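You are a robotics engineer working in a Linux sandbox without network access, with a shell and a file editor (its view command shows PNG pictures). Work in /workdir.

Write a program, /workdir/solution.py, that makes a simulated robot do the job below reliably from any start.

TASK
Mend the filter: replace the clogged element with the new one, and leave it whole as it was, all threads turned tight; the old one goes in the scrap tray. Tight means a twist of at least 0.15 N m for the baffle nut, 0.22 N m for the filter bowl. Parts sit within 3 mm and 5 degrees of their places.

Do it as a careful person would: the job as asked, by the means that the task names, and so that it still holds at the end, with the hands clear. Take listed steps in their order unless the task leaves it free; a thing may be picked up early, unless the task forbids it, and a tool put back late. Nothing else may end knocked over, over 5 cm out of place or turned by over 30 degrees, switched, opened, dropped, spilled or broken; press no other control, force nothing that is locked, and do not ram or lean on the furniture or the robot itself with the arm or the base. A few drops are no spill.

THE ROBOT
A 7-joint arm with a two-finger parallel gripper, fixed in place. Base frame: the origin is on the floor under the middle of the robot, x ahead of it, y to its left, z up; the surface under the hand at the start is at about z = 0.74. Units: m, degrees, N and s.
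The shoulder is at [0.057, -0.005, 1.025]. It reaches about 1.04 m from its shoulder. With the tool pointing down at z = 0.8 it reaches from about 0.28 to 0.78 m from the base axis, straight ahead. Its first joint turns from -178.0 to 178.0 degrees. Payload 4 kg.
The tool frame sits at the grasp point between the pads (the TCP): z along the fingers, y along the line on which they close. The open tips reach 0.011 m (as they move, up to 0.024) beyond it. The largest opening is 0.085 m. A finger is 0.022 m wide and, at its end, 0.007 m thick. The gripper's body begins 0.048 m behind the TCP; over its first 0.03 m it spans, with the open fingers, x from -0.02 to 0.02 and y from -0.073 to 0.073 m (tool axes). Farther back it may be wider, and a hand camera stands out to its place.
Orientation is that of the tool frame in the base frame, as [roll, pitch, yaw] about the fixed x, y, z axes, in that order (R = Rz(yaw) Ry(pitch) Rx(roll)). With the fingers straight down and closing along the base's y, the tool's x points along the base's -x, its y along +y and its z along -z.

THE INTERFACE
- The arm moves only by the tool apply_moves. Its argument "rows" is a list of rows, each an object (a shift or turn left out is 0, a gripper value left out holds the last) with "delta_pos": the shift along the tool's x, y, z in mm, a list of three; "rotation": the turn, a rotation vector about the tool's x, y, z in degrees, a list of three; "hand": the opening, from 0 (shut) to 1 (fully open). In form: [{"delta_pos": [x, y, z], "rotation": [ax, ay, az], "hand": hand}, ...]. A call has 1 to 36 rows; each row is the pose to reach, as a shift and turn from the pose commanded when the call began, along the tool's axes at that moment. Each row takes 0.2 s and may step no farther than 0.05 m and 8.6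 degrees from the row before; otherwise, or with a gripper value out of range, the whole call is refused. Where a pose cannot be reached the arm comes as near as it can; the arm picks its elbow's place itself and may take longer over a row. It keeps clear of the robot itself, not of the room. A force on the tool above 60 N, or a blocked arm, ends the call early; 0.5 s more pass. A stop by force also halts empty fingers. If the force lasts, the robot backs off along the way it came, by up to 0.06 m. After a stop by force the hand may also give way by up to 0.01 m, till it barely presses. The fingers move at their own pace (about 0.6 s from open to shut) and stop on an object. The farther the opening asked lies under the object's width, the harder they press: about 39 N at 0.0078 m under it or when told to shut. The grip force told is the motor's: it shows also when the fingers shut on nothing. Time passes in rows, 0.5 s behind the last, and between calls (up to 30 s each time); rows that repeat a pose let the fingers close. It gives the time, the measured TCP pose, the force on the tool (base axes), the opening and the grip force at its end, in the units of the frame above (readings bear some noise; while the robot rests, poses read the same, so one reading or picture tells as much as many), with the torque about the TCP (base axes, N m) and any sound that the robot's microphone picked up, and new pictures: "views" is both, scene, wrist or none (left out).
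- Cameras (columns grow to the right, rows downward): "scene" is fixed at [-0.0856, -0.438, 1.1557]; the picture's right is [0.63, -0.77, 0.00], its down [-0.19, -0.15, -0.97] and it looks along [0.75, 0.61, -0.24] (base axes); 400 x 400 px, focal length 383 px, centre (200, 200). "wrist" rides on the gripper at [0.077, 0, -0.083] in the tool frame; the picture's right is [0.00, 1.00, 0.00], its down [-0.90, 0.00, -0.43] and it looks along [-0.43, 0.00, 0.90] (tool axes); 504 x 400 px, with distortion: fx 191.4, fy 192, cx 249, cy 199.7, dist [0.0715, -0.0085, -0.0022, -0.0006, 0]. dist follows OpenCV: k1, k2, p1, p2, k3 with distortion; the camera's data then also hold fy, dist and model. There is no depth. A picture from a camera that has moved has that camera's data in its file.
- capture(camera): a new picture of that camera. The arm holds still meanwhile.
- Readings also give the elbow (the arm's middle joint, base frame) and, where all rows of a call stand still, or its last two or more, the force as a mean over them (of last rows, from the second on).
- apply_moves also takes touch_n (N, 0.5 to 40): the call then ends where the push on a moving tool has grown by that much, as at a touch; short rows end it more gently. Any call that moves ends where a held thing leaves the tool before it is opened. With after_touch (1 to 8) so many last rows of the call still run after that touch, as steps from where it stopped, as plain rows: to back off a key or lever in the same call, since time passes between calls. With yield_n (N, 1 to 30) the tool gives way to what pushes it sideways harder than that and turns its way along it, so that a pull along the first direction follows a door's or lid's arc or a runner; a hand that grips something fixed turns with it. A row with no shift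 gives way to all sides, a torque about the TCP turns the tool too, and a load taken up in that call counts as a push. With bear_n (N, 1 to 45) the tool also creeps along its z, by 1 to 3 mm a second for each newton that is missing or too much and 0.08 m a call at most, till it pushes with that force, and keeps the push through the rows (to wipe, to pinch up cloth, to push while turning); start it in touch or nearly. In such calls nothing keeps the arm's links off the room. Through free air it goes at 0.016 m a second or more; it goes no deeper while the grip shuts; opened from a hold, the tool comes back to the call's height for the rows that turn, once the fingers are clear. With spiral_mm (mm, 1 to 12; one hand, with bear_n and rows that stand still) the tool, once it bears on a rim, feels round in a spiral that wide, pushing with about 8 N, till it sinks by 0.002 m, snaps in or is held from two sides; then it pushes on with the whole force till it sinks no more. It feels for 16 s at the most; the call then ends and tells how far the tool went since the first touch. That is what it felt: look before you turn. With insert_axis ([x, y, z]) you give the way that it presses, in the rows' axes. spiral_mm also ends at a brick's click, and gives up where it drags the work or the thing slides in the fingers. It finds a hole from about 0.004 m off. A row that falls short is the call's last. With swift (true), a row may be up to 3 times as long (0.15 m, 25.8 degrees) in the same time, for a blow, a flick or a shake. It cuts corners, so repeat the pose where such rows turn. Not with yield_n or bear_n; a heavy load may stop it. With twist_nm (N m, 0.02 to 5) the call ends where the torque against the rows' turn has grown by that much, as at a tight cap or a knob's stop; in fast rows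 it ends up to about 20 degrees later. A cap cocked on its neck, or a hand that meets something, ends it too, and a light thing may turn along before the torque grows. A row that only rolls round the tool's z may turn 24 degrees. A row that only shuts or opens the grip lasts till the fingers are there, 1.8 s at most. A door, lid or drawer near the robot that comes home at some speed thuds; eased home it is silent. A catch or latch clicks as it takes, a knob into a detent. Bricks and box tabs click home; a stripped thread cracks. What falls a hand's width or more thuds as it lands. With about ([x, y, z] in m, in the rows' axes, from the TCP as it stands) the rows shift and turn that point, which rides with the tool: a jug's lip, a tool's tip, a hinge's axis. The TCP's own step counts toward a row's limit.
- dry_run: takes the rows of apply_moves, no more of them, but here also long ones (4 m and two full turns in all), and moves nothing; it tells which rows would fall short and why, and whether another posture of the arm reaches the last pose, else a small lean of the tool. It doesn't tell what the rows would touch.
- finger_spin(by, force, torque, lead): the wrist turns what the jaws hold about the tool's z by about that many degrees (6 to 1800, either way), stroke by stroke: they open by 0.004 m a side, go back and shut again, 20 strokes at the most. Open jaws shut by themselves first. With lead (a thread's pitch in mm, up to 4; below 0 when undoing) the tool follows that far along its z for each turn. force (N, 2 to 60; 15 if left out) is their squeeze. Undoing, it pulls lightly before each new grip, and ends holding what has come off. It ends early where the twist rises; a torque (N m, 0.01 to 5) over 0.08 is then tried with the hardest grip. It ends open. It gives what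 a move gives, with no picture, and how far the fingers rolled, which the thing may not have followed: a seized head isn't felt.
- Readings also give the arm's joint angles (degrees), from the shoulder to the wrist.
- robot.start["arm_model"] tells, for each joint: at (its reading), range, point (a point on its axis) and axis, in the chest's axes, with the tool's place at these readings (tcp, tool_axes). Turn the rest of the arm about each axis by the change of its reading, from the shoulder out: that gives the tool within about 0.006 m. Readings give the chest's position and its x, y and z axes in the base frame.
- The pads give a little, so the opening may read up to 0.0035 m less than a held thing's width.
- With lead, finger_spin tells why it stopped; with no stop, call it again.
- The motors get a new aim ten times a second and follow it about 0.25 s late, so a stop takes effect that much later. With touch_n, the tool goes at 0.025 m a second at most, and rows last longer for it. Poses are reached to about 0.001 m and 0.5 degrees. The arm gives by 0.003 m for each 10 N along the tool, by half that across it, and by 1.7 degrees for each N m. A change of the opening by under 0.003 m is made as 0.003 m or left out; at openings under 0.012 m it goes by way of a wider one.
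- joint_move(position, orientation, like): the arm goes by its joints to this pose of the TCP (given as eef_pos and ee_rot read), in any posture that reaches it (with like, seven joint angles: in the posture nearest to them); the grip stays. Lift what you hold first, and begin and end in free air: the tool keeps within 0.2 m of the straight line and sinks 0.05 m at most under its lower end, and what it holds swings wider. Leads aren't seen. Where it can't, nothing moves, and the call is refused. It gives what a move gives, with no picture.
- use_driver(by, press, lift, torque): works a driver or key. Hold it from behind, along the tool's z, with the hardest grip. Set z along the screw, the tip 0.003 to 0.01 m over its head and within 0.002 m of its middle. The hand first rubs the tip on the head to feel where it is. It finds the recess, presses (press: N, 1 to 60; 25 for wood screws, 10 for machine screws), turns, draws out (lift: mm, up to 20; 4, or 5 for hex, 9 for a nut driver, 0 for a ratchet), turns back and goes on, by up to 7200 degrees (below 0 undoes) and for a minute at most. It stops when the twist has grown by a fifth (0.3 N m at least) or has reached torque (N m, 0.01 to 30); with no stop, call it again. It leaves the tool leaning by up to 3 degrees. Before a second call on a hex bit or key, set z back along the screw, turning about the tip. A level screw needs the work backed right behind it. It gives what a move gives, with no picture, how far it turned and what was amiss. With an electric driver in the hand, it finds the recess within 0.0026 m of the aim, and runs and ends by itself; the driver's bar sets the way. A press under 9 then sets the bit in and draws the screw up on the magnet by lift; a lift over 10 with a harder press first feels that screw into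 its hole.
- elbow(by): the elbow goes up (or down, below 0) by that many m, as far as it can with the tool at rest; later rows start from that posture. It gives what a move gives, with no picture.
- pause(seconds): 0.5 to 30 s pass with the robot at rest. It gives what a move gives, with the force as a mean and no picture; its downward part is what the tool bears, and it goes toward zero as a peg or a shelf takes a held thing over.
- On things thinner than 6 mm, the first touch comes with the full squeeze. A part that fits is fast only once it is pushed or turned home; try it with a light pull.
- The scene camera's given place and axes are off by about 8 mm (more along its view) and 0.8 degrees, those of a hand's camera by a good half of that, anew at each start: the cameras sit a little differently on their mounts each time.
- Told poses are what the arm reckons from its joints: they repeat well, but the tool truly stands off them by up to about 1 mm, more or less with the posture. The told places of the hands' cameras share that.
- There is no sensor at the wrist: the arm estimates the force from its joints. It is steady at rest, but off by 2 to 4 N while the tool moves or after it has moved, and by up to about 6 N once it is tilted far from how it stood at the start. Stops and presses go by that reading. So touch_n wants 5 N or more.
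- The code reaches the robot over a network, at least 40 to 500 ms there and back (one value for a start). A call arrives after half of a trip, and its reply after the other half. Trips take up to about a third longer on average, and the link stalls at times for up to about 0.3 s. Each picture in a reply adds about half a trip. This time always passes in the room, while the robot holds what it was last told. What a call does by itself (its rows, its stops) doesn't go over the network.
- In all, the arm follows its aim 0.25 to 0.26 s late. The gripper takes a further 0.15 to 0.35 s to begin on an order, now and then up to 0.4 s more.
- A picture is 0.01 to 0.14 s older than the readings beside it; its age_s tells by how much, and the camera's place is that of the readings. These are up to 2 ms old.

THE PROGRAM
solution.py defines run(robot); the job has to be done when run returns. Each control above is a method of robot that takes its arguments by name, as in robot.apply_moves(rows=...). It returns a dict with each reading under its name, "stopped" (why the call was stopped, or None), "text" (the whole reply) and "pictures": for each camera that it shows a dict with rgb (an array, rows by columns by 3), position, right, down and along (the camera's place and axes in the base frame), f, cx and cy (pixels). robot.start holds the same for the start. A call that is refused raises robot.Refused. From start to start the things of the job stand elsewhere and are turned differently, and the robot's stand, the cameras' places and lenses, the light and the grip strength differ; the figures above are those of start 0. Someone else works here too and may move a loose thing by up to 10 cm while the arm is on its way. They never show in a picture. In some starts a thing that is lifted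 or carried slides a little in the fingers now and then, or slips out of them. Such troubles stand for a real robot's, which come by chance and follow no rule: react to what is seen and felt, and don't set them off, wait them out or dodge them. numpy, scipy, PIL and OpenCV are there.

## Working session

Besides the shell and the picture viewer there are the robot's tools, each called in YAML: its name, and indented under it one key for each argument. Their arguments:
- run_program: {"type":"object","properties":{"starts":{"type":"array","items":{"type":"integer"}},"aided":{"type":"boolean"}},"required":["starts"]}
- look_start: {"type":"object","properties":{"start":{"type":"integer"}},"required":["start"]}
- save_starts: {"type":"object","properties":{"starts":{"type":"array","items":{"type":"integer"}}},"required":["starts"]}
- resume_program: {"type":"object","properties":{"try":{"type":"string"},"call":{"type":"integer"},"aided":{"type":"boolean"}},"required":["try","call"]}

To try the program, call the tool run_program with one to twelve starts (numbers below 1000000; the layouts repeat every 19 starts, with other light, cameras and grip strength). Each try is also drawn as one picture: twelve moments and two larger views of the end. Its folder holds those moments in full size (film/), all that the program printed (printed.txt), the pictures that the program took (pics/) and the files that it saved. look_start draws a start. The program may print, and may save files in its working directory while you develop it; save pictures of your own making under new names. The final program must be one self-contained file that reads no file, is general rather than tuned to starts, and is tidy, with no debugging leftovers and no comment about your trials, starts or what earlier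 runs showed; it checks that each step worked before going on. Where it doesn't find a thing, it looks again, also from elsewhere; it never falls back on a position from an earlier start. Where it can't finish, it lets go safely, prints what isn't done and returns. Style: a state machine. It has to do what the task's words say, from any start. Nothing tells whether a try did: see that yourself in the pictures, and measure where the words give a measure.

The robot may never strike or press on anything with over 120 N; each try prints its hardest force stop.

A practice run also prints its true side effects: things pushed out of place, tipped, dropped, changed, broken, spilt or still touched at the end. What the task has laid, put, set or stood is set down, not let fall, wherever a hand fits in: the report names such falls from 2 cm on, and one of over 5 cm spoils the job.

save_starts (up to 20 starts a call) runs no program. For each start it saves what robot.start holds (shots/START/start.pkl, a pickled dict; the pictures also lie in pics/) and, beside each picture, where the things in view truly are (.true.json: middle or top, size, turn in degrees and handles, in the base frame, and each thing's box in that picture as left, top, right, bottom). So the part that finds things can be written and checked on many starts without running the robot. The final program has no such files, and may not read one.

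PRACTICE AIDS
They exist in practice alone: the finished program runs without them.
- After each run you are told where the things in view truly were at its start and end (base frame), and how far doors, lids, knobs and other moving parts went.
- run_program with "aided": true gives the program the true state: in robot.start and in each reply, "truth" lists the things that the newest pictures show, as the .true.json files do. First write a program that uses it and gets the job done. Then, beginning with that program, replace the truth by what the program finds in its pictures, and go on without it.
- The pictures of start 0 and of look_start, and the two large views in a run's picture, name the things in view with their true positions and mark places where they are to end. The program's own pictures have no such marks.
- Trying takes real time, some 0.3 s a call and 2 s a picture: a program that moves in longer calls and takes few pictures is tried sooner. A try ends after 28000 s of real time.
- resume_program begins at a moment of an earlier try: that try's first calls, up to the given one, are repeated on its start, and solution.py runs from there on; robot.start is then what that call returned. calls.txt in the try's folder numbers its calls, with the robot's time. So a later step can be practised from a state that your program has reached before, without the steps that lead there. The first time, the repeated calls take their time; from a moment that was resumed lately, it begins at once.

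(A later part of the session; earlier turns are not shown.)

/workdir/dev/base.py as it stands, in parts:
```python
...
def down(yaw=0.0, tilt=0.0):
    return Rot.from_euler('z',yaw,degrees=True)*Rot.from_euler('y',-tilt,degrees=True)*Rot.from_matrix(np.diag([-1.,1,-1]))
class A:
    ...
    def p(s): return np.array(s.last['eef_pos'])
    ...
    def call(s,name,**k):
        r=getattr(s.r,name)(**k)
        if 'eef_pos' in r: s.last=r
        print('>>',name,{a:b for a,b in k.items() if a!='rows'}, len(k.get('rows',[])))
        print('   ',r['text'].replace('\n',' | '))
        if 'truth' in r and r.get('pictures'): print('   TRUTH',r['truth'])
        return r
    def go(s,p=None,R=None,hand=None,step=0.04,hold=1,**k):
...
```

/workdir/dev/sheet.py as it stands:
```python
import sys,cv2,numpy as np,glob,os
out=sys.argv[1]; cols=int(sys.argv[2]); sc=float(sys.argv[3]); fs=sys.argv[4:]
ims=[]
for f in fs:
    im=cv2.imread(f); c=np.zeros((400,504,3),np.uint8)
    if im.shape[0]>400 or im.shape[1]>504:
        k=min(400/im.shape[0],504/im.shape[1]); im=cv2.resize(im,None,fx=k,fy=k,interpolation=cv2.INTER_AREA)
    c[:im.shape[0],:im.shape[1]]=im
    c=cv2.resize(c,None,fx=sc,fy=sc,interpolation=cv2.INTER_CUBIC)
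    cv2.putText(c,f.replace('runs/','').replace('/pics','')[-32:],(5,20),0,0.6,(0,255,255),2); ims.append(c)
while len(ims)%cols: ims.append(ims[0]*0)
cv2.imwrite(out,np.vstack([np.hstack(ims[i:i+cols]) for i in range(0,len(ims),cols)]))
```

View /workdir/dev/s.png

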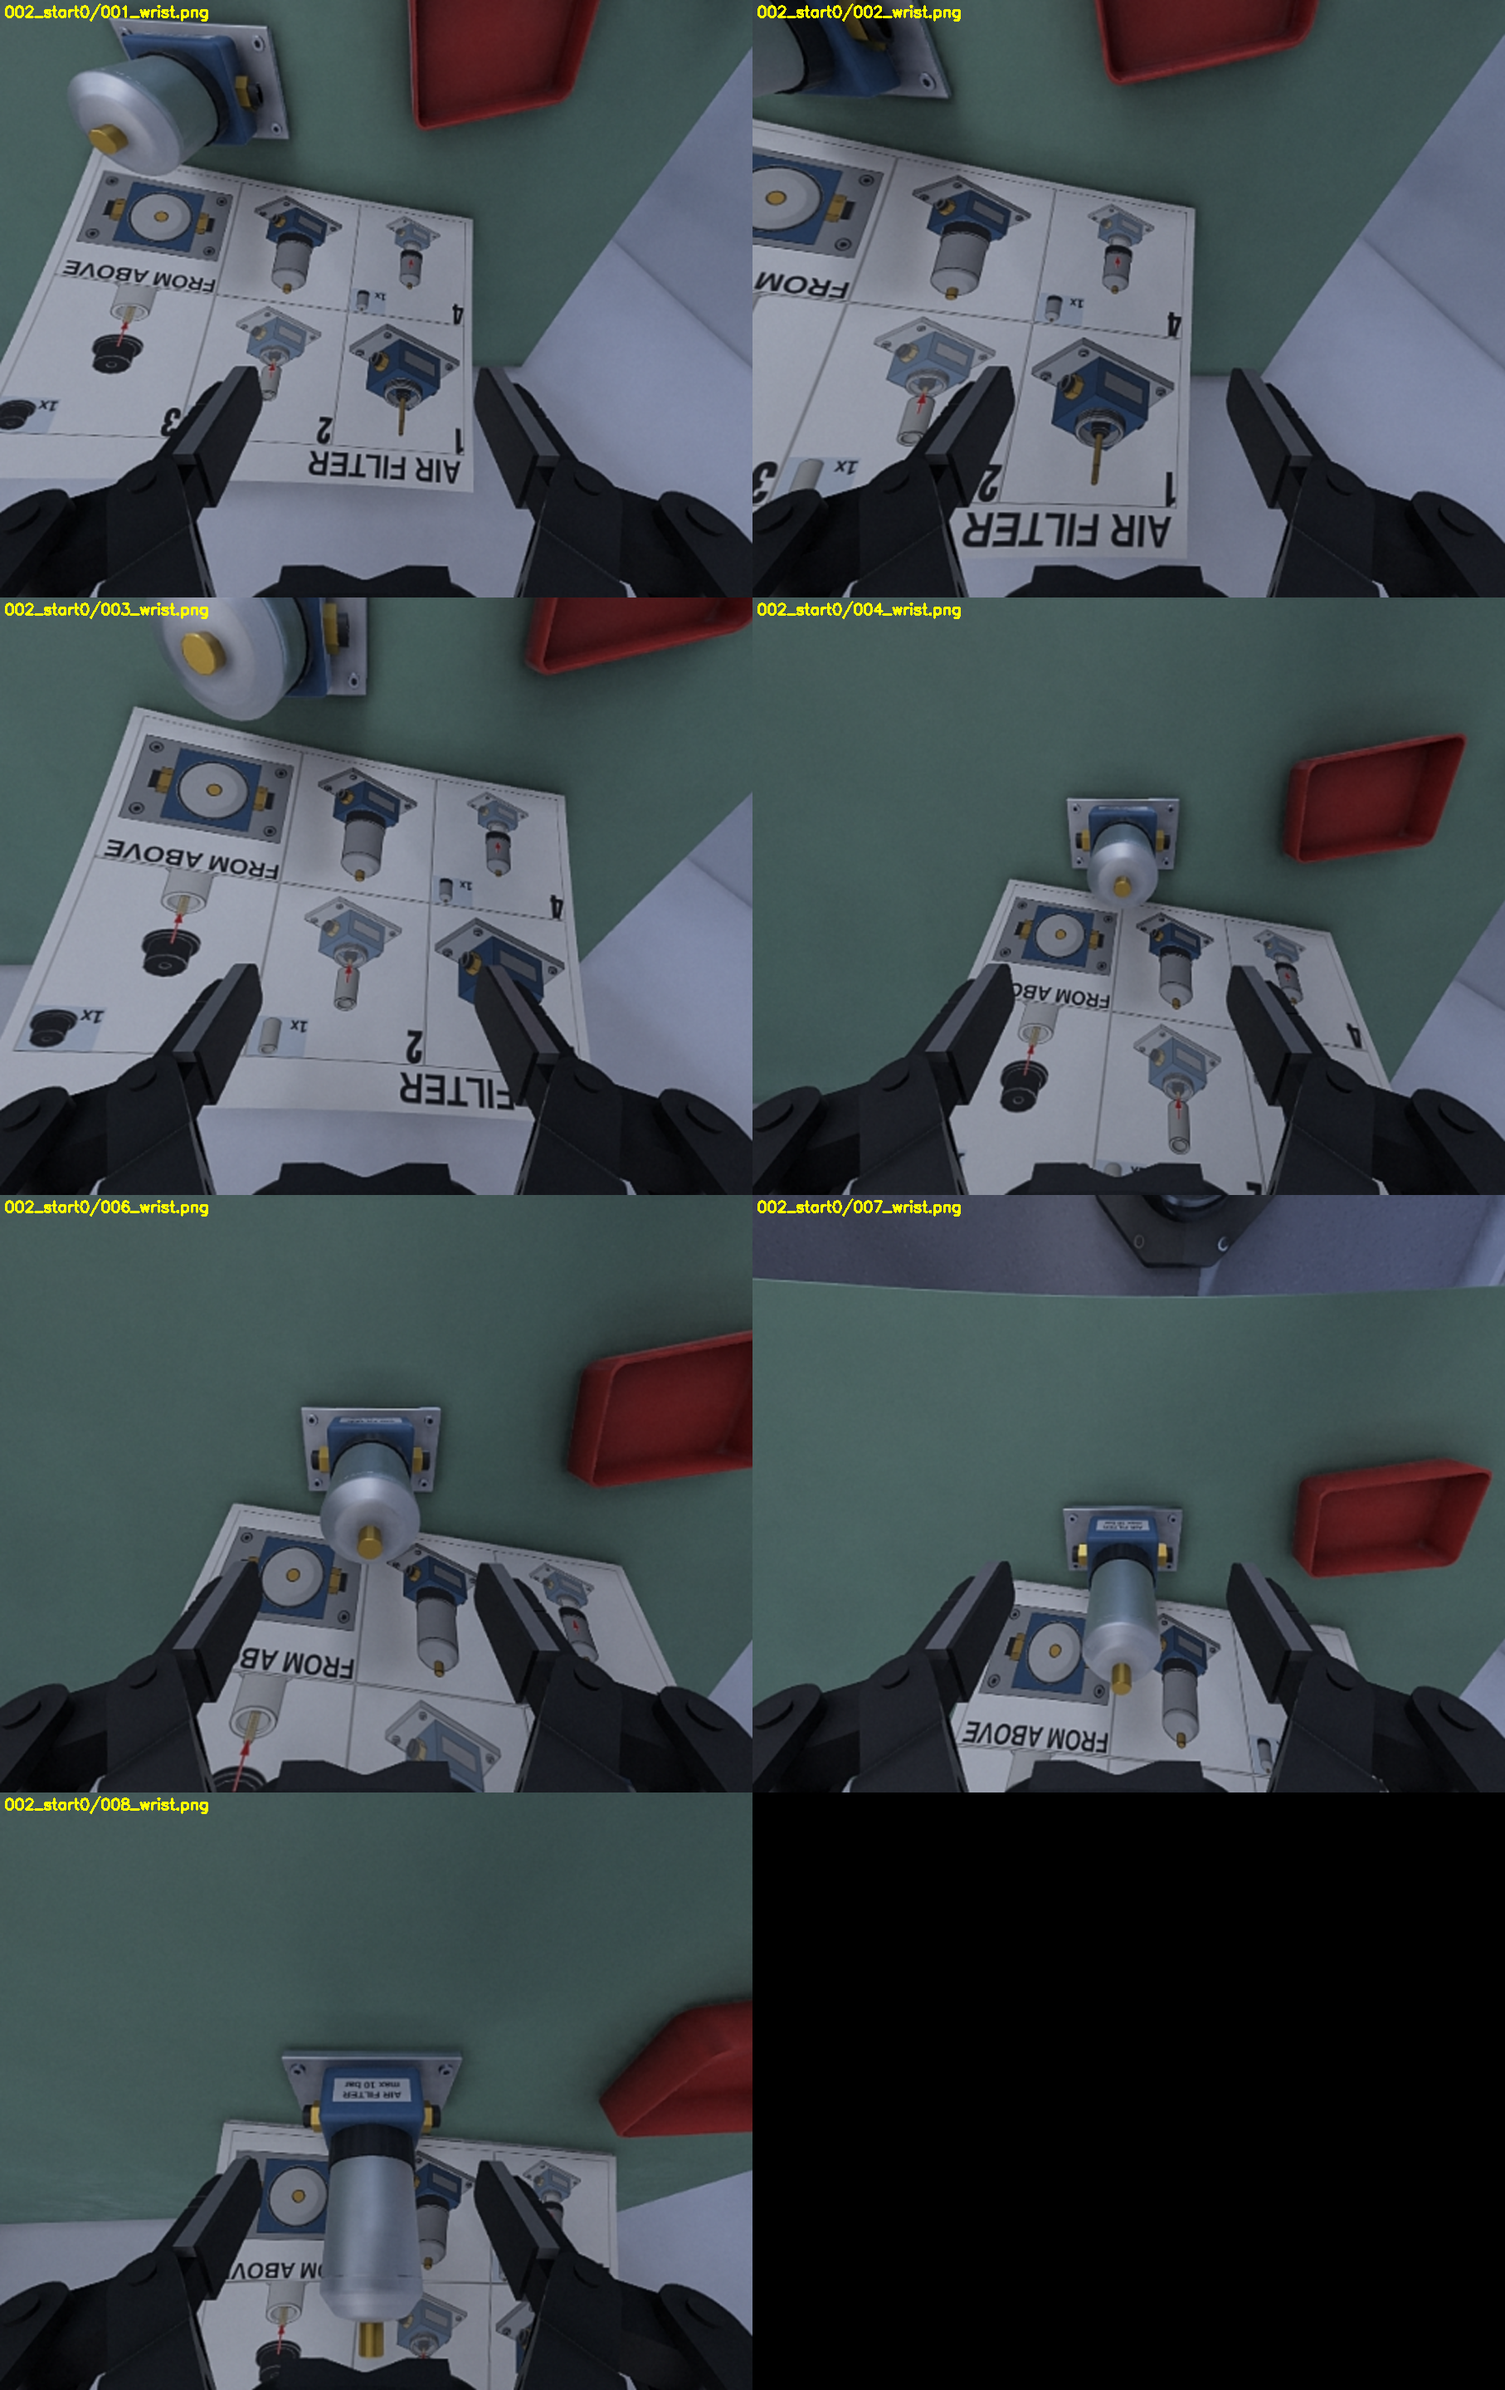

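```bash
cd /workdir; sed -i "s/        print('   ',r\['text'\].replace('\\\\n',' | '))/        print('   ',' | '.join(l for l in r['text'].split('\\\\n') if not l.startswith(('chest','elbow'))))/" dev/base.py
sed -i "s/print('   TRUTH',r\['truth'\])/print('   TRUTH',[(t['name'],t.get('centre'),t.get('size'),t.get('yaw'),t.get('tilt'),t.get('foot_top_z')) for t in r['truth'] if 'tray' not in t['name'] and 'leaf' not in t['name']])/" dev/base.py
cat dev/base.py > solution.py; cat >> solution.py <<'E'
def run(robot):
    a=A(robot)
    b=np.array([0.618,-0.148])
    a.go([b[0],b[1],0.96],down(0))
    a.go([b[0],b[1],0.862],down(0),step=0.02,views='both')
    a.go(hand=0.5,hold=5,views='wrist')
    r=a.call('finger_spin',by=-360,force=30,lead=-2)
    print(r.keys())
    a.go(views='both')
    r=a.call('finger_spin',by=-360,force=30,lead=-2)
    a.go(views='both')
    r=a.call('finger_spin',by=-360,force=30,lead=-2)
    a.go(views='both')
E
```

```text
(no output)
```

run_program:
  starts: [0]
  aided: true

```text
start 0: the program ran to its end; ended at 153 s after 9 calls; force stops 0; side effects: none; picture: runs/003_start0/film.png
truly, at the start (base frame, m): element middle [0.545, 0.258, 0.765], turned 107.0 degrees; filter bowl middle [0.618, -0.148, 0.846], turned -90.0 degrees; scrap tray top [0.583, 0.096, 0.744], turned -171.0 degrees; scrap tray middle [0.583, 0.096, 0.757], turned -171.0 degrees
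truly, at the end (base frame, m): element middle [0.545, 0.258, 0.765], turned 107.0 degrees; filter bowl middle [0.618, -0.148, 0.852], turned -90.0 degrees; scrap tray top [0.583, 0.096, 0.744], turned -171.0 degrees; air filter leaflet middle [0.805, -0.097, 0.873], turned -100.0 degrees; scrap tray middle [0.583, 0.096, 0.757], turned -171.0 degrees
ow', 'chest position', 'chest axes', 'fingers rolled', 'strokes', 'truth', 'pictures'])
>> apply_moves {'views': 'both'} 2
    time: 66.1 | eef_pos: [0.6183, -0.1477, 0.8655] | ee_rot: [-179.9, 0.7, -0.3] | ft_force: [0.8, -0.8, 0.7] | mean force: [0.67, -0.76, 0.73] | wrist_torque: [0.19, 0.27, 0.19] | opening: 0.0664 | finger_force: 0.1 | joint angles: [-17.5, 46.0, -5.0, 71.2, 4.1, 63.7, 11.8] | joints allow a turn about the tool's z of: [220.0, -190.0]
   TRUTH [('element', [0.545, 0.258, 0.765], [0.029, 0.029, 0.05], 107.0, 0, [0.74, 0.79]), ('filter bowl', [0.618, -0.148, 0.848], [0.058, 0.058, 0.107], -90.0, 0, [0.794, 0.901])]
>> finger_spin {'by': -360, 'force': 30, 'lead': -2} 0
    time: 108.1 | eef_pos: [0.6182, -0.1476, 0.8681] | ee_rot: [179.8, 0.6, -0.4] | ft_force: [3.3, -0.9, 0.4] | mean force: [3.18, -0.92, 0.42] | wrist_torque: [0.15, 0.53, 0.13] | opening: 0.0664 | finger_force: 0.1 | joint angles: [-15.6, 45.5, -1.7, 71.4, 1.7, 63.7, 13.3] | fingers rolled: -360.0 | strokes: 4
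>> apply_moves {'views': 'both'} 2
    time: 109.2 | eef_pos: [0.6182, -0.1476, 0.8681] | ee_rot: [179.8, 0.6, -0.4] | ft_force: [3.3, -0.9, 0.5] | mean force: [3.17, -0.92, 0.46] | wrist_torque: [0.16, 0.51, 0.14] | opening: 0.0664 | finger_force: 0.0 | joint angles: [-15.6, 45.5, -1.7, 71.4, 1.7, 63.7, 13.3] | joints allow a turn about the tool's z of: [220.0, -190.0]
   TRUTH [('element', [0.545, 0.258, 0.765], [0.029, 0.029, 0.05], 107.0, 0, [0.74, 0.79]), ('filter bowl', [0.618, -0.148, 0.85], [0.058, 0.058, 0.107], -90.0, 0, [0.796, 0.903])]
>> finger_spin {'by': -360, 'force': 30, 'lead': -2} 0
    time: 152.0 | eef_pos: [0.6176, -0.1475, 0.8712] | ee_rot: [179.9, 0.5, -0.6] | ft_force: [-0.5, -1.2, -1.3] | mean force: [-0.41, -1.17, -1.4] | wrist_torque: [0.22, 0.08, -0.05] | opening: 0.0664 | finger_force: 0.1 | joint angles: [-14.9, 45.2, -0.1, 71.4, 0.3, 63.9, 14.1] | fingers rolled: -360.0 | strokes: 4
>> apply_moves {'views': 'both'} 2
    time: 153.1 | eef_pos: [0.6176, -0.1475, 0.8712] | ee_rot: [179.9, 0.5, -0.6] | ft_force: [-0.5, -1.2, -1.4] | mean force: [-0.4, -1.18, -1.39] | wrist_torque: [0.22, 0.05, -0.05] | opening: 0.0664 | finger_force: 0.0 | joint angles: [-14.9, 45.2, -0.1, 71.4, 0.3, 63.9, 14.1] | joints allow a turn about the tool's z of: [220.0, -190.0]
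   TRUTH [('element', [0.545, 0.258, 0.765], [0.029, 0.029, 0.05], 107.0, 0, [0.74, 0.79]), ('filter bowl', [0.618, -0.148, 0.852], [0.058, 0.058, 0.107], -90.0, 0, [0.798, 0.905])]
```

```bash
cd /workdir; d=$(ls -d runs/* | tail -1); cat $d/printed.txt; python3 dev/sheet.py dev/s.png 3 1.2 $(ls $d/pics/*.png | tail -n +3)
```

```text
>> apply_moves {} 10
    time: 2.8 | eef_pos: [0.618, -0.1479, 0.9594] | ee_rot: [180.0, 0.1, -179.9] | ft_force: [1.7, -0.9, 0.1] | wrist_torque: [0.11, 0.26, -0.04] | opening: 0.0851 | finger_force: 0.0 | joint angles: [-38.1, 51.0, -56.3, 62.5, 40.5, 84.7, 170.3] | joints allow a turn about the tool's z of: [360.0, -10.0]
>> apply_moves {'views': 'both'} 6
    time: 4.6 | eef_pos: [0.6176, -0.1483, 0.8617] | ee_rot: [180.0, 0.0, -179.9] | ft_force: [0.1, -2.3, -1.8] | wrist_torque: [0.4, 0.07, -0.01] | opening: 0.0851 | finger_force: 0.0 | joint angles: [-39.2, 56.9, -54.1, 71.6, 45.2, 72.9, 165.8] | joints allow a turn about the tool's z of: [360.0, -10.0]
   TRUTH [('element', [0.545, 0.258, 0.765], [0.029, 0.029, 0.05], 107.0, 0, [0.74, 0.79]), ('filter bowl', [0.618, -0.148, 0.846], [0.058, 0.058, 0.107], -90.0, 0, [0.792, 0.899])]
>> apply_moves {'views': 'wrist'} 6
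    time: 7.2 | eef_pos: [0.6174, -0.1473, 0.8626] | ee_rot: [179.9, 0.1, -179.9] | ft_force: [0.1, 0.4, -0.7] | mean force: [0.11, -0.59, -0.99] | wrist_torque: [0.43, 0.2, 0.05] | opening: 0.0533 | finger_force: 37.5 | joint angles: [-39.2, 56.8, -54.2, 71.6, 45.2, 72.9, 165.8] | joints allow a turn about the tool's z of: [360.0, -10.0]
   TRUTH [('element', [0.545, 0.258, 0.765], [0.029, 0.029, 0.05], 107.0, 0, [0.74, 0.79]), ('filter bowl', [0.618, -0.148, 0.846], [0.058, 0.058, 0.107], -90.0, 0, [0.792, 0.899])]
>> finger_spin {'by': -360, 'force': 30, 'lead': -2} 0
    time: 65.0 | eef_pos: [0.6183, -0.1477, 0.8655] | ee_rot: [-179.9, 0.7, -0.3] | ft_force: [0.6, -0.9, 0.7] | mean force: [0.69, -0.81, 0.69] | wrist_torque: [0.2, 0.27, 0.18] | opening: 0.0664 | finger_force: 0.0 | joint angles: [-17.5, 46.0, -5.0, 71.2, 4.1, 63.7, 11.8] | fingers rolled: -360.0 | strokes: 5
dict_keys(['stopped', 'text', 'time', 'eef_pos', 'ee_rot', 'ft_force', 'mean force', 'wrist_torque', 'opening', 'finger_force', 'joint angles', 'elbow', 'chest position', 'chest axes', 'fingers rolled', 'strokes', 'truth', 'pictures'])
>> apply_moves {'views': 'both'} 2
    time: 66.1 | eef_pos: [0.6183, -0.1477, 0.8655] | ee_rot: [-179.9, 0.7, -0.3] | ft_force: [0.8, -0.8, 0.7] | mean force: [0.67, -0.76, 0.73] | wrist_torque: [0.19, 0.27, 0.19] | opening: 0.0664 | finger_force: 0.1 | joint angles: [-17.5, 46.0, -5.0, 71.2, 4.1, 63.7, 11.8] | joints allow a turn about the tool's z of: [220.0, -190.0]
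   TRUTH [('element', [0.545, 0.258, 0.765], [0.029, 0.029, 0.05], 107.0, 0, [0.74, 0.79]), ('filter bowl', [0.618, -0.148, 0.848], [0.058, 0.058, 0.107], -90.0, 0, [0.794, 0.901])]
>> finger_spin {'by': -360, 'force': 30, 'lead': -2} 0
    time: 108.1 | eef_pos: [0.6182, -0.1476, 0.8681] | ee_rot: [179.8, 0.6, -0.4] | ft_force: [3.3, -0.9, 0.4] | mean force: [3.18, -0.92, 0.42] | wrist_torque: [0.15, 0.53, 0.13] | opening: 0.0664 | finger_force: 0.1 | joint angles: [-15.6, 45.5, -1.7, 71.4, 1.7, 63.7, 13.3] | fingers rolled: -360.0 | strokes: 4
>> apply_moves {'views': 'both'} 2
    time: 109.2 | eef_pos: [0.6182, -0.1476, 0.8681] | ee_rot: [179.8, 0.6, -0.4] | ft_force: [3.3, -0.9, 0.5] | mean force: [3.17, -0.92, 0.46] | wrist_torque: [0.16, 0.51, 0.14] | opening: 0.0664 | finger_force: 0.0 | joint angles: [-15.6, 45.5, -1.7, 71.4, 1.7, 63.7, 13.3] | joints allow a turn about the tool's z of: [220.0, -190.0]
   TRUTH [('element', [0.545, 0.258, 0.765], [0.029, 0.029, 0.05], 107.0, 0, [0.74, 0.79]), ('filter bowl', [0.618, -0.148, 0.85], [0.058, 0.058, 0.107], -90.0, 0, [0.796, 0.903])]
>> finger_spin {'by': -360, 'force': 30, 'lead': -2} 0
    time: 152.0 | eef_pos: [0.6176, -0.1475, 0.8712] | ee_rot: [179.9, 0.5, -0.6] | ft_force: [-0.5, -1.2, -1.3] | mean force: [-0.41, -1.17, -1.4] | wrist_torque: [0.22, 0.08, -0.05] | opening: 0.0664 | finger_force: 0.1 | joint angles: [-14.9, 45.2, -0.1, 71.4, 0.3, 63.9, 14.1] | fingers rolled: -360.0 | strokes: 4
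>> apply_moves {'views': 'both'} 2
    time: 153.1 | eef_pos: [0.6176, -0.1475, 0.8712] | ee_rot: [179.9, 0.5, -0.6] | ft_force: [-0.5, -1.2, -1.4] | mean force: [-0.4, -1.18, -1.39] | wrist_torque: [0.22, 0.05, -0.05] | opening: 0.0664 | finger_force: 0.0 | joint angles: [-14.9, 45.2, -0.1, 71.4, 0.3, 63.9, 14.1] | joints allow a turn about the tool's z of: [220.0, -190.0]
   TRUTH [('element', [0.545, 0.258, 0.765], [0.029, 0.029, 0.05], 107.0, 0, [0.74, 0.79]), ('filter bowl', [0.618, -0.148, 0.852], [0.058, 0.058, 0.107], -90.0, 0, [0.798, 0.905])]
```

View /workdir/dev/s.png

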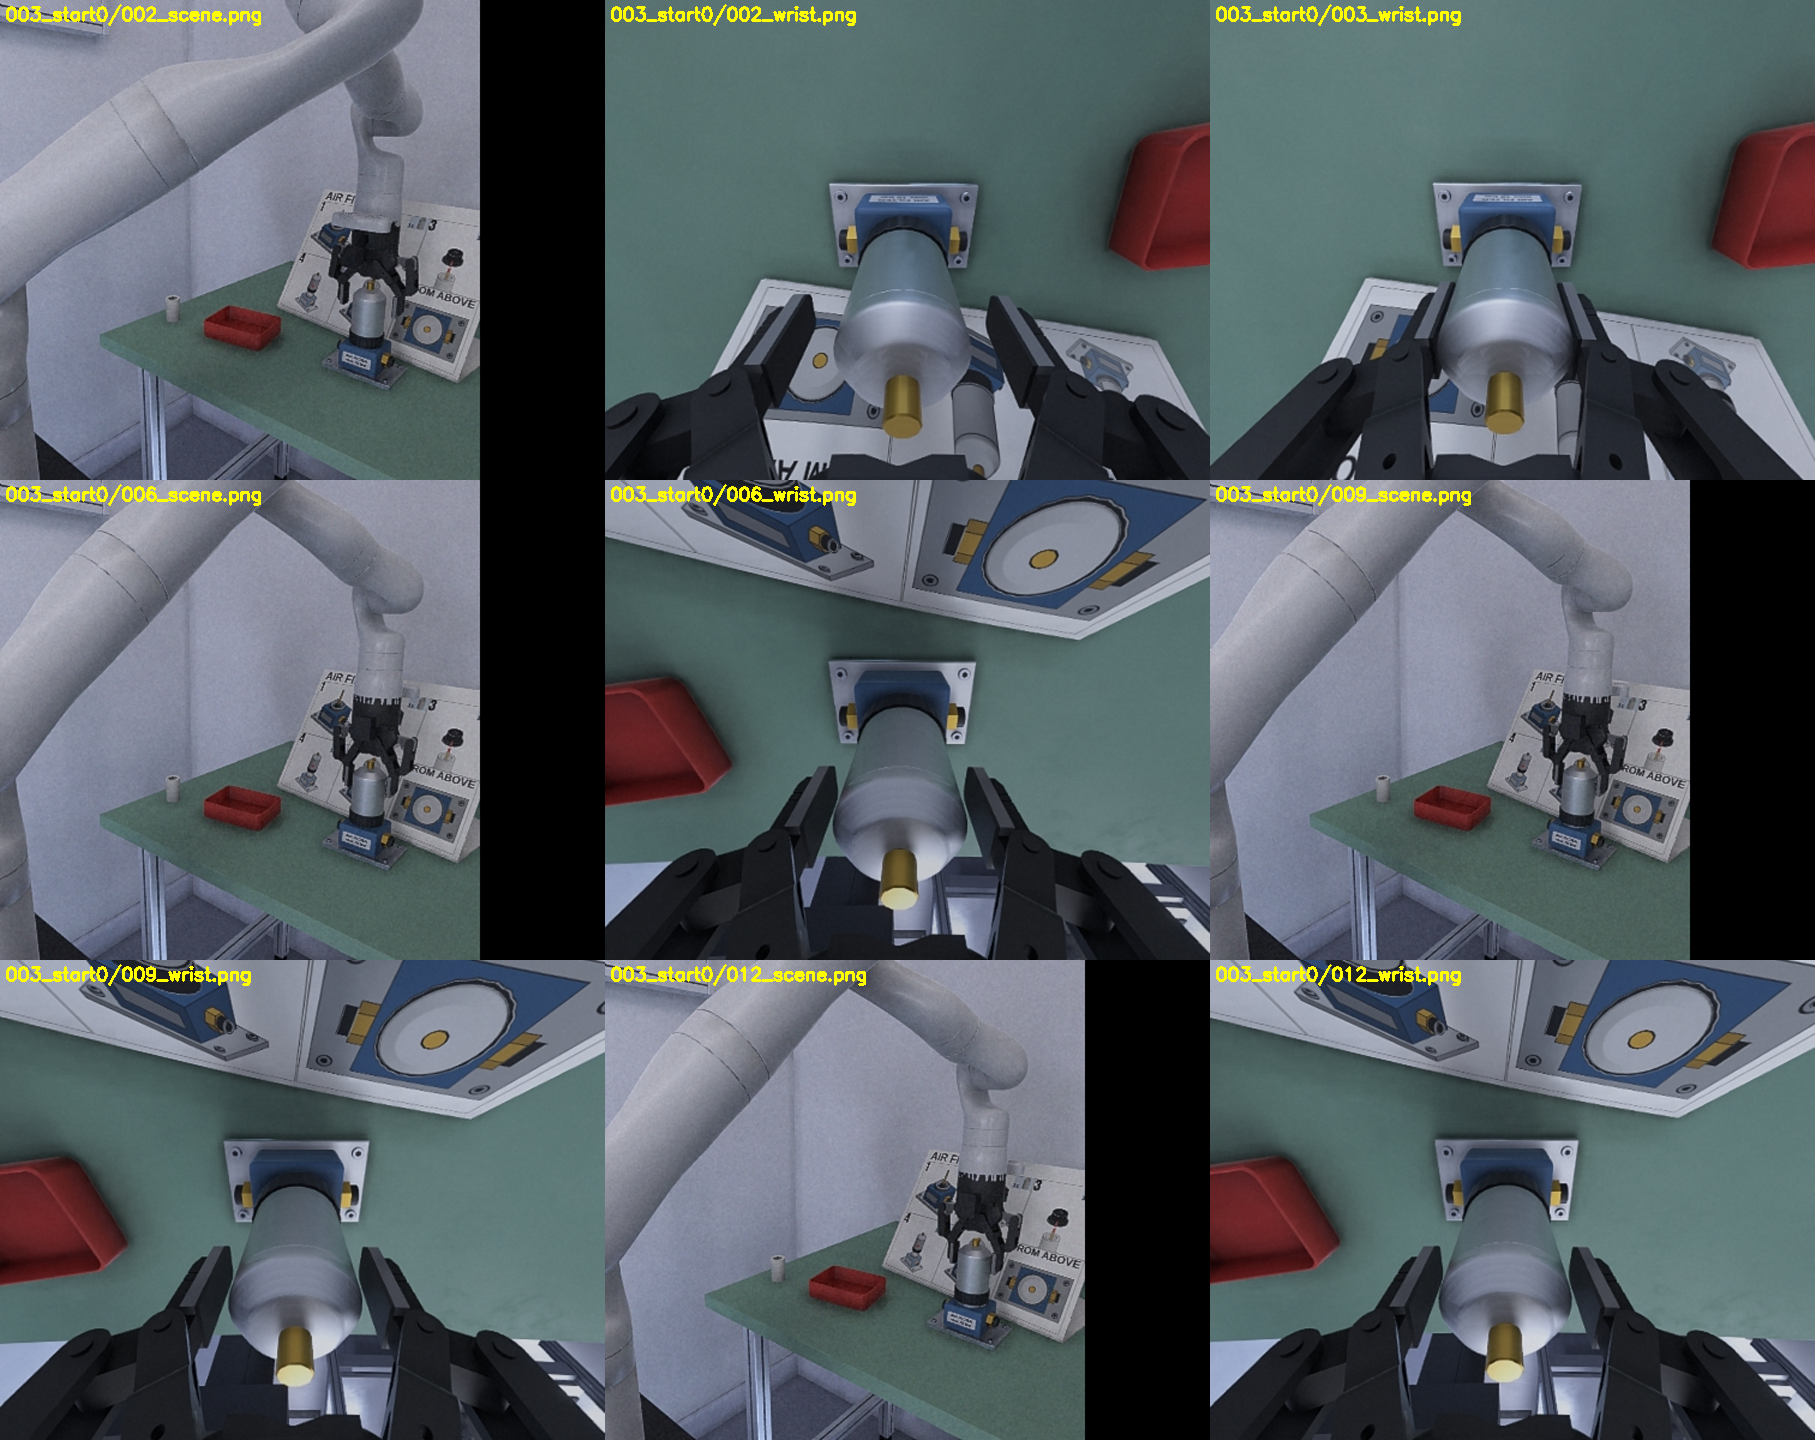

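```bash
cd /workdir; cat dev/base.py > solution.py; cat >> solution.py <<'E'
def run(robot):
    a=A(robot)
    r=a.call('finger_spin',by=-1080,force=30,lead=-2)
    a.go(views='both')
    if r['opening']<0.06:
        a.go(a.p+[0,0,0.02],step=0.005,views='both')
        a.go(a.p+[0,0,0.09],step=0.02,views='both')
        a.call('pause',seconds=1)
        a.go([0.52,-0.25,a.p[2]],down(150),views='both')
E
```

```text
(no output)
```

resume_program:
  try: "003_start0"
  call: 9
  aided: true

```text
start 0: the program ran to its end; ended at 194 s after 2 calls; force stops 0; side effects: none; picture: runs/004_start0/film.png
truly, at the start (base frame, m): element middle [0.545, 0.258, 0.765], turned 107.0 degrees; filter bowl middle [0.618, -0.148, 0.846], turned -90.0 degrees; scrap tray top [0.583, 0.096, 0.744], turned -171.0 degrees; scrap tray middle [0.583, 0.096, 0.757], turned -171.0 degrees
truly, at the end (base frame, m): element middle [0.545, 0.258, 0.765], turned 107.0 degrees; filter bowl middle [0.618, -0.148, 0.852], turned 79.0 degrees; scrap tray top [0.583, 0.096, 0.744], turned -171.0 degrees; air filter leaflet middle [0.805, -0.097, 0.873], turned -100.0 degrees; scrap tray middle [0.583, 0.096, 0.757], turned -171.0 degrees
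>> finger_spin {'by': -1080, 'force': 30, 'lead': -2} 0
    time: 192.5 | eef_pos: [0.6175, -0.1479, 0.8732] | ee_rot: [179.6, 0.9, -26.4] | ft_force: [0.0, -1.2, -1.3] | mean force: [-0.55, -0.78, -1.28] | wrist_torque: [0.27, 0.17, -0.05] | opening: 0.0671 | finger_force: 0.0 | joint angles: [-11.4, 45.3, 6.9, 70.8, -5.1, 65.2, -8.0] | fingers rolled: -210.0 | strokes: 5 | stopped: it turns too hard, or the strokes slip, at about 1.29 N m
>> apply_moves {'views': 'both'} 2
    time: 193.6 | eef_pos: [0.6175, -0.1479, 0.8733] | ee_rot: [179.6, 0.9, -26.4] | ft_force: [0.0, -1.4, -1.4] | mean force: [-0.03, -1.27, -1.31] | wrist_torque: [0.3, 0.16, -0.03] | opening: 0.0671 | finger_force: 0.0 | joint angles: [-11.4, 45.3, 6.9, 70.8, -5.1, 65.2, -8.0] | joints allow a turn about the tool's z of: [200.0, -220.0]
   TRUTH [('element', [0.545, 0.258, 0.765], [0.029, 0.029, 0.05], 107.0, 0, [0.74, 0.79]), ('filter bowl', [0.618, -0.148, 0.852], [0.058, 0.058, 0.107], 79.0, 0, [0.798, 0.905])]
```

```bash
cd /workdir; d=$(ls -d runs/* | tail -1); head -c 2500 $d/printed.txt; cat $d/calls.txt; python3 dev/sheet.py dev/s.png 3 1.0 $(ls $d/pics/*.png | tail -n 6)
```

```text
>> finger_spin {'by': -1080, 'force': 30, 'lead': -2} 0
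    time: 192.5 | eef_pos: [0.6175, -0.1479, 0.8732] | ee_rot: [179.6, 0.9, -26.4] | ft_force: [0.0, -1.2, -1.3] | mean force: [-0.55, -0.78, -1.28] | wrist_torque: [0.27, 0.17, -0.05] | opening: 0.0671 | finger_force: 0.0 | joint angles: [-11.4, 45.3, 6.9, 70.8, -5.1, 65.2, -8.0] | fingers rolled: -210.0 | strokes: 5 | stopped: it turns too hard, or the strokes slip, at about 1.29 N m
>> apply_moves {'views': 'both'} 2
    time: 193.6 | eef_pos: [0.6175, -0.1479, 0.8733] | ee_rot: [179.6, 0.9, -26.4] | ft_force: [0.0, -1.4, -1.4] | mean force: [-0.03, -1.27, -1.31] | wrist_torque: [0.3, 0.16, -0.03] | opening: 0.0671 | finger_force: 0.0 | joint angles: [-11.4, 45.3, 6.9, 70.8, -5.1, 65.2, -8.0] | joints allow a turn about the tool's z of: [200.0, -220.0]
   TRUTH [('element', [0.545, 0.258, 0.765], [0.029, 0.029, 0.05], 107.0, 0, [0.74, 0.79]), ('filter bowl', [0.618, -0.148, 0.852], [0.058, 0.058, 0.107], 79.0, 0, [0.798, 0.905])]
1 2.8 s apply_moves
2 4.6 s apply_moves
3 7.2 s apply_moves
4 65.0 s finger_spin
5 66.1 s apply_moves
6 108.1 s finger_spin
7 109.2 s apply_moves
8 152.0 s finger_spin
9 153.1 s apply_moves
10 192.5 s finger_spin
11 193.6 s apply_moves
```

View /workdir/dev/s.png

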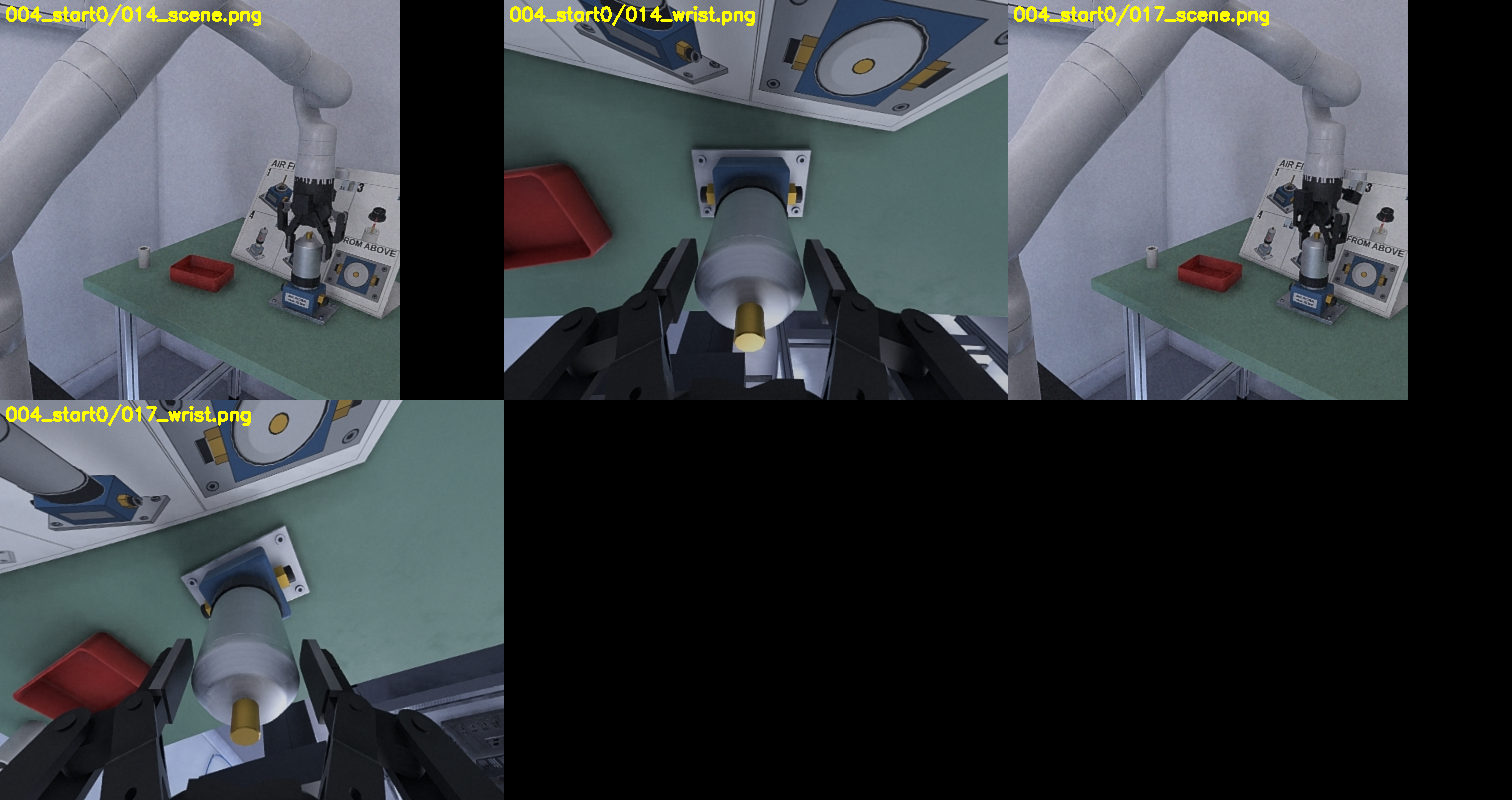

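```bash
cd /workdir; sed -i "s/l.startswith(('chest','elbow'))/l.startswith(('chest','elbow','joint angles'))/" dev/base.py; cat dev/base.py > solution.py; cat >> solution.py <<'E'
def run(robot):
    a=A(robot)
    a.go([0.618,-0.148,0.868],down(180),hold=2)
    a.go(hand=0.4,hold=5)
    for i in range(6):
        r=a.go(a.p+[0,0,0.002],hold=2)
        if abs(r['ft_force'][2])>15: break
    a.go(views='wrist')
    if abs(r['ft_force'][2])<15:
        a.go(a.p+[0,0,0.09],step=0.02,views='both')
        a.call('pause',seconds=1)
        a.go([0.52,-0.25,a.p[2]],down(150),views='both')
E
```

```text
(no output)
```

resume_program:
  try: "003_start0"
  call: 9
  aided: true

```text
start 0: the program ran to its end; ended at 162 s after 6 calls; force stops 0; side effects: filter bowl is still touched; picture: runs/005_start0/film.png
truly, at the start (base frame, m): element middle [0.545, 0.258, 0.765], turned 107.0 degrees; filter bowl middle [0.618, -0.148, 0.846], turned -90.0 degrees; scrap tray top [0.583, 0.096, 0.744], turned -171.0 degrees; scrap tray middle [0.583, 0.096, 0.757], turned -171.0 degrees
truly, at the end (base frame, m): element middle [0.545, 0.258, 0.765], turned 107.0 degrees; filter bowl middle [0.618, -0.148, 0.852], turned -90.0 degrees; scrap tray top [0.583, 0.096, 0.744], turned -171.0 degrees; air filter leaflet middle [0.805, -0.097, 0.873], turned -100.0 degrees; scrap tray middle [0.583, 0.096, 0.757], turned -171.0 degrees
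>> apply_moves {} 3
    time: 154.5 | eef_pos: [0.6178, -0.1476, 0.8678] | ee_rot: [-179.8, 0.2, -0.1] | ft_force: [0.4, -0.5, -2.0] | mean force: [0.29, -0.49, -1.97] | wrist_torque: [0.1, 0.16, -0.14] | opening: 0.0664 | finger_force: 0.0 | joints allow a turn about the tool's z of: [220.0, -190.0]
>> apply_moves {} 6
    time: 156.8 | eef_pos: [0.6183, -0.1475, 0.8683] | ee_rot: [-179.7, 0.2, -0.1] | ft_force: [0.4, 0.9, -1.3] | mean force: [0.31, 0.37, -1.51] | wrist_torque: [0.1, 0.24, 0.17] | opening: 0.0533 | finger_force: 38.6 | joints allow a turn about the tool's z of: [220.0, -190.0]
>> apply_moves {} 3
    time: 158.0 | eef_pos: [0.6183, -0.1475, 0.8683] | ee_rot: [-179.7, 0.2, -0.1] | ft_force: [1.3, 0.1, -6.4] | mean force: [1.42, 0.19, -5.61] | wrist_torque: [0.05, 0.18, 0.21] | opening: 0.0533 | finger_force: 38.9 | joints allow a turn about the tool's z of: [220.0, -190.0]
>> apply_moves {} 3
    time: 159.3 | eef_pos: [0.6182, -0.1475, 0.8684] | ee_rot: [-179.8, 0.2, -0.1] | ft_force: [1.5, -0.4, -12.3] | mean force: [1.75, -0.35, -11.3] | wrist_torque: [0.06, 0.13, 0.17] | opening: 0.0533 | finger_force: 38.8 | joints allow a turn about the tool's z of: [220.0, -190.0]
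>> apply_moves {} 3
    time: 160.6 | eef_pos: [0.6182, -0.1475, 0.8684] | ee_rot: [-179.8, 0.2, -0.1] | ft_force: [1.6, -0.5, -16.0] | mean force: [1.74, -0.54, -15.72] | wrist_torque: [0.02, 0.11, 0.19] | opening: 0.0533 | finger_force: 38.9 | joints allow a turn about the tool's z of: [220.0, -190.0]
>> apply_moves {'views': 'wrist'} 2
    time: 161.6 | eef_pos: [0.6182, -0.1475, 0.8684] | ee_rot: [-179.8, 0.2, -0.1] | ft_force: [1.5, -0.6, -16.1] | mean force: [1.57, -0.55, -15.97] | wrist_torque: [0.05, 0.1, 0.17] | opening: 0.0533 | finger_force: 38.6 | joints allow a turn about the tool's z of: [220.0, -190.0]
   TRUTH [('element', [0.545, 0.258, 0.765], [0.029, 0.029, 0.05], 107.0, 0, [0.74, 0.79]), ('filter bowl', [0.618, -0.148, 0.852], [0.058, 0.058, 0.107], -90.0, 0, [0.798, 0.905])]
```

```bash
cd /workdir; d=$(ls -d runs/* | tail -1); head -c 2500 $d/printed.txt; python3 dev/sheet.py dev/s.png 3 1.0 $(ls $d/pics/*.png | tail -n 3)
```

```text
>> apply_moves {} 3
    time: 154.5 | eef_pos: [0.6178, -0.1476, 0.8678] | ee_rot: [-179.8, 0.2, -0.1] | ft_force: [0.4, -0.5, -2.0] | mean force: [0.29, -0.49, -1.97] | wrist_torque: [0.1, 0.16, -0.14] | opening: 0.0664 | finger_force: 0.0 | joints allow a turn about the tool's z of: [220.0, -190.0]
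>> apply_moves {} 6
    time: 156.8 | eef_pos: [0.6183, -0.1475, 0.8683] | ee_rot: [-179.7, 0.2, -0.1] | ft_force: [0.4, 0.9, -1.3] | mean force: [0.31, 0.37, -1.51] | wrist_torque: [0.1, 0.24, 0.17] | opening: 0.0533 | finger_force: 38.6 | joints allow a turn about the tool's z of: [220.0, -190.0]
>> apply_moves {} 3
    time: 158.0 | eef_pos: [0.6183, -0.1475, 0.8683] | ee_rot: [-179.7, 0.2, -0.1] | ft_force: [1.3, 0.1, -6.4] | mean force: [1.42, 0.19, -5.61] | wrist_torque: [0.05, 0.18, 0.21] | opening: 0.0533 | finger_force: 38.9 | joints allow a turn about the tool's z of: [220.0, -190.0]
>> apply_moves {} 3
    time: 159.3 | eef_pos: [0.6182, -0.1475, 0.8684] | ee_rot: [-179.8, 0.2, -0.1] | ft_force: [1.5, -0.4, -12.3] | mean force: [1.75, -0.35, -11.3] | wrist_torque: [0.06, 0.13, 0.17] | opening: 0.0533 | finger_force: 38.8 | joints allow a turn about the tool's z of: [220.0, -190.0]
>> apply_moves {} 3
    time: 160.6 | eef_pos: [0.6182, -0.1475, 0.8684] | ee_rot: [-179.8, 0.2, -0.1] | ft_force: [1.6, -0.5, -16.0] | mean force: [1.74, -0.54, -15.72] | wrist_torque: [0.02, 0.11, 0.19] | opening: 0.0533 | finger_force: 38.9 | joints allow a turn about the tool's z of: [220.0, -190.0]
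>> apply_moves {'views': 'wrist'} 2
    time: 161.6 | eef_pos: [0.6182, -0.1475, 0.8684] | ee_rot: [-179.8, 0.2, -0.1] | ft_force: [1.5, -0.6, -16.1] | mean force: [1.57, -0.55, -15.97] | wrist_torque: [0.05, 0.1, 0.17] | opening: 0.0533 | finger_force: 38.6 | joints allow a turn about the tool's z of: [220.0, -190.0]
   TRUTH [('element', [0.545, 0.258, 0.765], [0.029, 0.029, 0.05], 107.0, 0, [0.74, 0.79]), ('filter bowl', [0.618, -0.148, 0.852], [0.058, 0.058, 0.107], -90.0, 0, [0.798, 0.905])]
```

```bash
cd /workdir; cat dev/base.py > solution.py; cat >> solution.py <<'E'
def brief(r):
    print('  t',r['time'],r['eef_pos'],r['ee_rot'],'F',r['ft_force'],'T',r['wrist_torque'],'op',r['opening'],r['finger_force'],r['stopped'],r.get('sound'),[(t['centre'],t['yaw'],t['tilt']) for t in r.get('truth',[]) if 'bowl' in t['name']])
def rel(robot,d=(0,0,0),rz=0,n=1,hold=2,**k):
    rows=[{'delta_pos':[x*i/n for x in d],'rotation':[0,0,rz*i/n]} for i in list(range(1,n+1))+[n]*hold]
    r=robot.apply_moves(rows=rows,**k); brief(r); return r
def run(robot):
    a=A(robot)
    a.go([0.618,-0.148,0.866],down(180),hold=2)
    rel(robot,rz=100,n=5)
    robot.apply_moves(rows=[{'hand':0.4}])
    rel(robot,(0,0,-2))
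    for i in range(12):
        r=rel(robot,(0,0,-2*24/360),rz=-24,n=2,twist_nm=0.6,views='wrist' if i%2 else 'none')
        if r['stopped']: break
    for i in range(5):
        r=rel(robot,(0,0,-2))
        if abs(r['ft_force'][2])>15: break
    a.last=r
    a.go(views='wrist')
    if abs(r['ft_force'][2])<15:
        a.go(a.p+[0,0,0.09],step=0.02,views='both')
        a.call('pause',seconds=1)
E
```

```text
(no output)
```

resume_program:
  try: "003_start0"
  call: 9
  aided: true

```text
start 0: the program ran to its end; ended at 189 s after 24 calls; force stops 0; side effects: filter bowl is still touched; picture: runs/006_start0/film.png
truly, at the start (base frame, m): element middle [0.545, 0.258, 0.765], turned 107.0 degrees; filter bowl middle [0.618, -0.148, 0.846], turned -90.0 degrees; scrap tray top [0.583, 0.096, 0.744], turned -171.0 degrees; scrap tray middle [0.583, 0.096, 0.757], turned -171.0 degrees
truly, at the end (base frame, m): element middle [0.545, 0.258, 0.765], turned 107.0 degrees; baffle nut middle [0.618, -0.148, 0.852], turned -90.0 degrees; filter bowl middle [0.618, -0.149, 0.954], turned -163.0 degrees; clogged element middle [0.618, -0.148, 0.817], turned -90.0 degrees; scrap tray top [0.583, 0.096, 0.744], turned -171.0 degrees; air filter leaflet middle [0.805, -0.097, 0.873], turned -100.0 degrees; scrap tray middle [0.583, 0.096, 0.757], turned -171.0 degrees
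476, 0.8686] [-179.8, -0.1, 163.8] F [-1.0, -0.3, -0.5] T [0.1, 0.01, 0.04] op 0.054 39.2 None None [([0.618, -0.148, 0.854], 173.0, 0)]
  t 177.6 [0.6179, -0.1481, 0.8688] [179.9, 0.0, -172.2] F [3.8, -0.8, -1.0] T [0.41, 0.48, -0.01] op 0.054 38.9 None None [([0.617, -0.149, 0.853], -163.0, 1)]
  t 179.0 [0.6179, -0.1483, 0.8708] [-179.9, -0.1, -172.2] F [3.1, -1.6, -1.0] T [0.1, 0.54, -0.07] op 0.054 38.4 None None [([0.618, -0.149, 0.855], -163.0, 1)]
  t 180.2 [0.6178, -0.1481, 0.8726] [-180.0, -0.1, -172.2] F [3.4, -1.1, -1.1] T [0.14, 0.51, 0.0] op 0.054 38.8 None None [([0.617, -0.149, 0.857], -163.0, 1)]
  t 181.5 [0.6182, -0.1481, 0.8757] [-180.0, -0.1, -172.2] F [3.2, -1.5, -1.5] T [0.37, 0.58, 0.01] op 0.054 38.9 None None [([0.617, -0.149, 0.86], -163.0, 1)]
  t 182.8 [0.618, -0.1482, 0.8774] [-180.0, -0.1, -172.2] F [2.9, -1.1, -1.9] T [0.32, 0.48, -0.09] op 0.054 38.6 None None [([0.618, -0.149, 0.862], -163.0, 1)]
  t 184.0 [0.6181, -0.148, 0.8792] [-180.0, -0.1, -172.2] F [2.8, -0.7, -1.7] T [0.2, 0.5, -0.19] op 0.054 39.1 None None [([0.618, -0.149, 0.864], -163.0, 1)]
>> apply_moves {'views': 'wrist'} 2
    time: 185.1 | eef_pos: [0.6181, -0.1482, 0.8799] | ee_rot: [-180.0, -0.1, -172.2] | ft_force: [2.6, -0.6, -1.7] | mean force: [2.63, -0.61, -1.65] | wrist_torque: [0.19, 0.46, -0.12] | opening: 0.054 | finger_force: 39.2 | joints allow a turn about the tool's z of: [360.0, 0.0]
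   TRUTH [('element', [0.545, 0.258, 0.765], [0.029, 0.029, 0.05], 107.0, 0, [0.74, 0.79]), ('filter bowl', [0.618, -0.149, 0.864], [0.058, 0.058, 0.107], -163.0, 1, [0.81, 0.918])]
>> apply_moves {'views': 'both'} 6
    time: 187.0 | eef_pos: [0.6183, -0.1483, 0.9696] | ee_rot: [-179.9, -0.1, -172.2] | ft_force: [1.3, 0.2, -3.0] | wrist_torque: [-0.14, 0.13, -0.04] | opening: 0.054 | finger_force: 39.3 | joints allow a turn about the tool's z of: [360.0, 0.0]
   TRUTH [('element', [0.545, 0.258, 0.765], [0.029, 0.029, 0.05], 107.0, 0, [0.74, 0.79]), ('baffle nut', [0.618, -0.148, 0.852], [0.036, 0.036, 0.02], -90.0, 0, [0.842, 0.862]), ('filter bowl', [0.618, -0.149, 0.954], [0.058, 0.058, 0.107], -163.0, 1, [0.9, 1.008]), ('clogged element', [0.618, -0.148, 0.817], [0.029, 0.029, 0.05], -90.0, 0, [0.792, 0.842])]
>> pause {'seconds': 1} 0
    time: 188.8 | eef_pos: [0.6182, -0.1484, 0.9695] | ee_rot: [-179.9, -0.1, -172.2] | ft_force: [1.4, 0.2, -2.9] | mean force: [1.37, 0.21, -2.97] | wrist_torque: [-0.14, 0.13, -0.05] | opening: 0.054 | finger_force: 39.1
```

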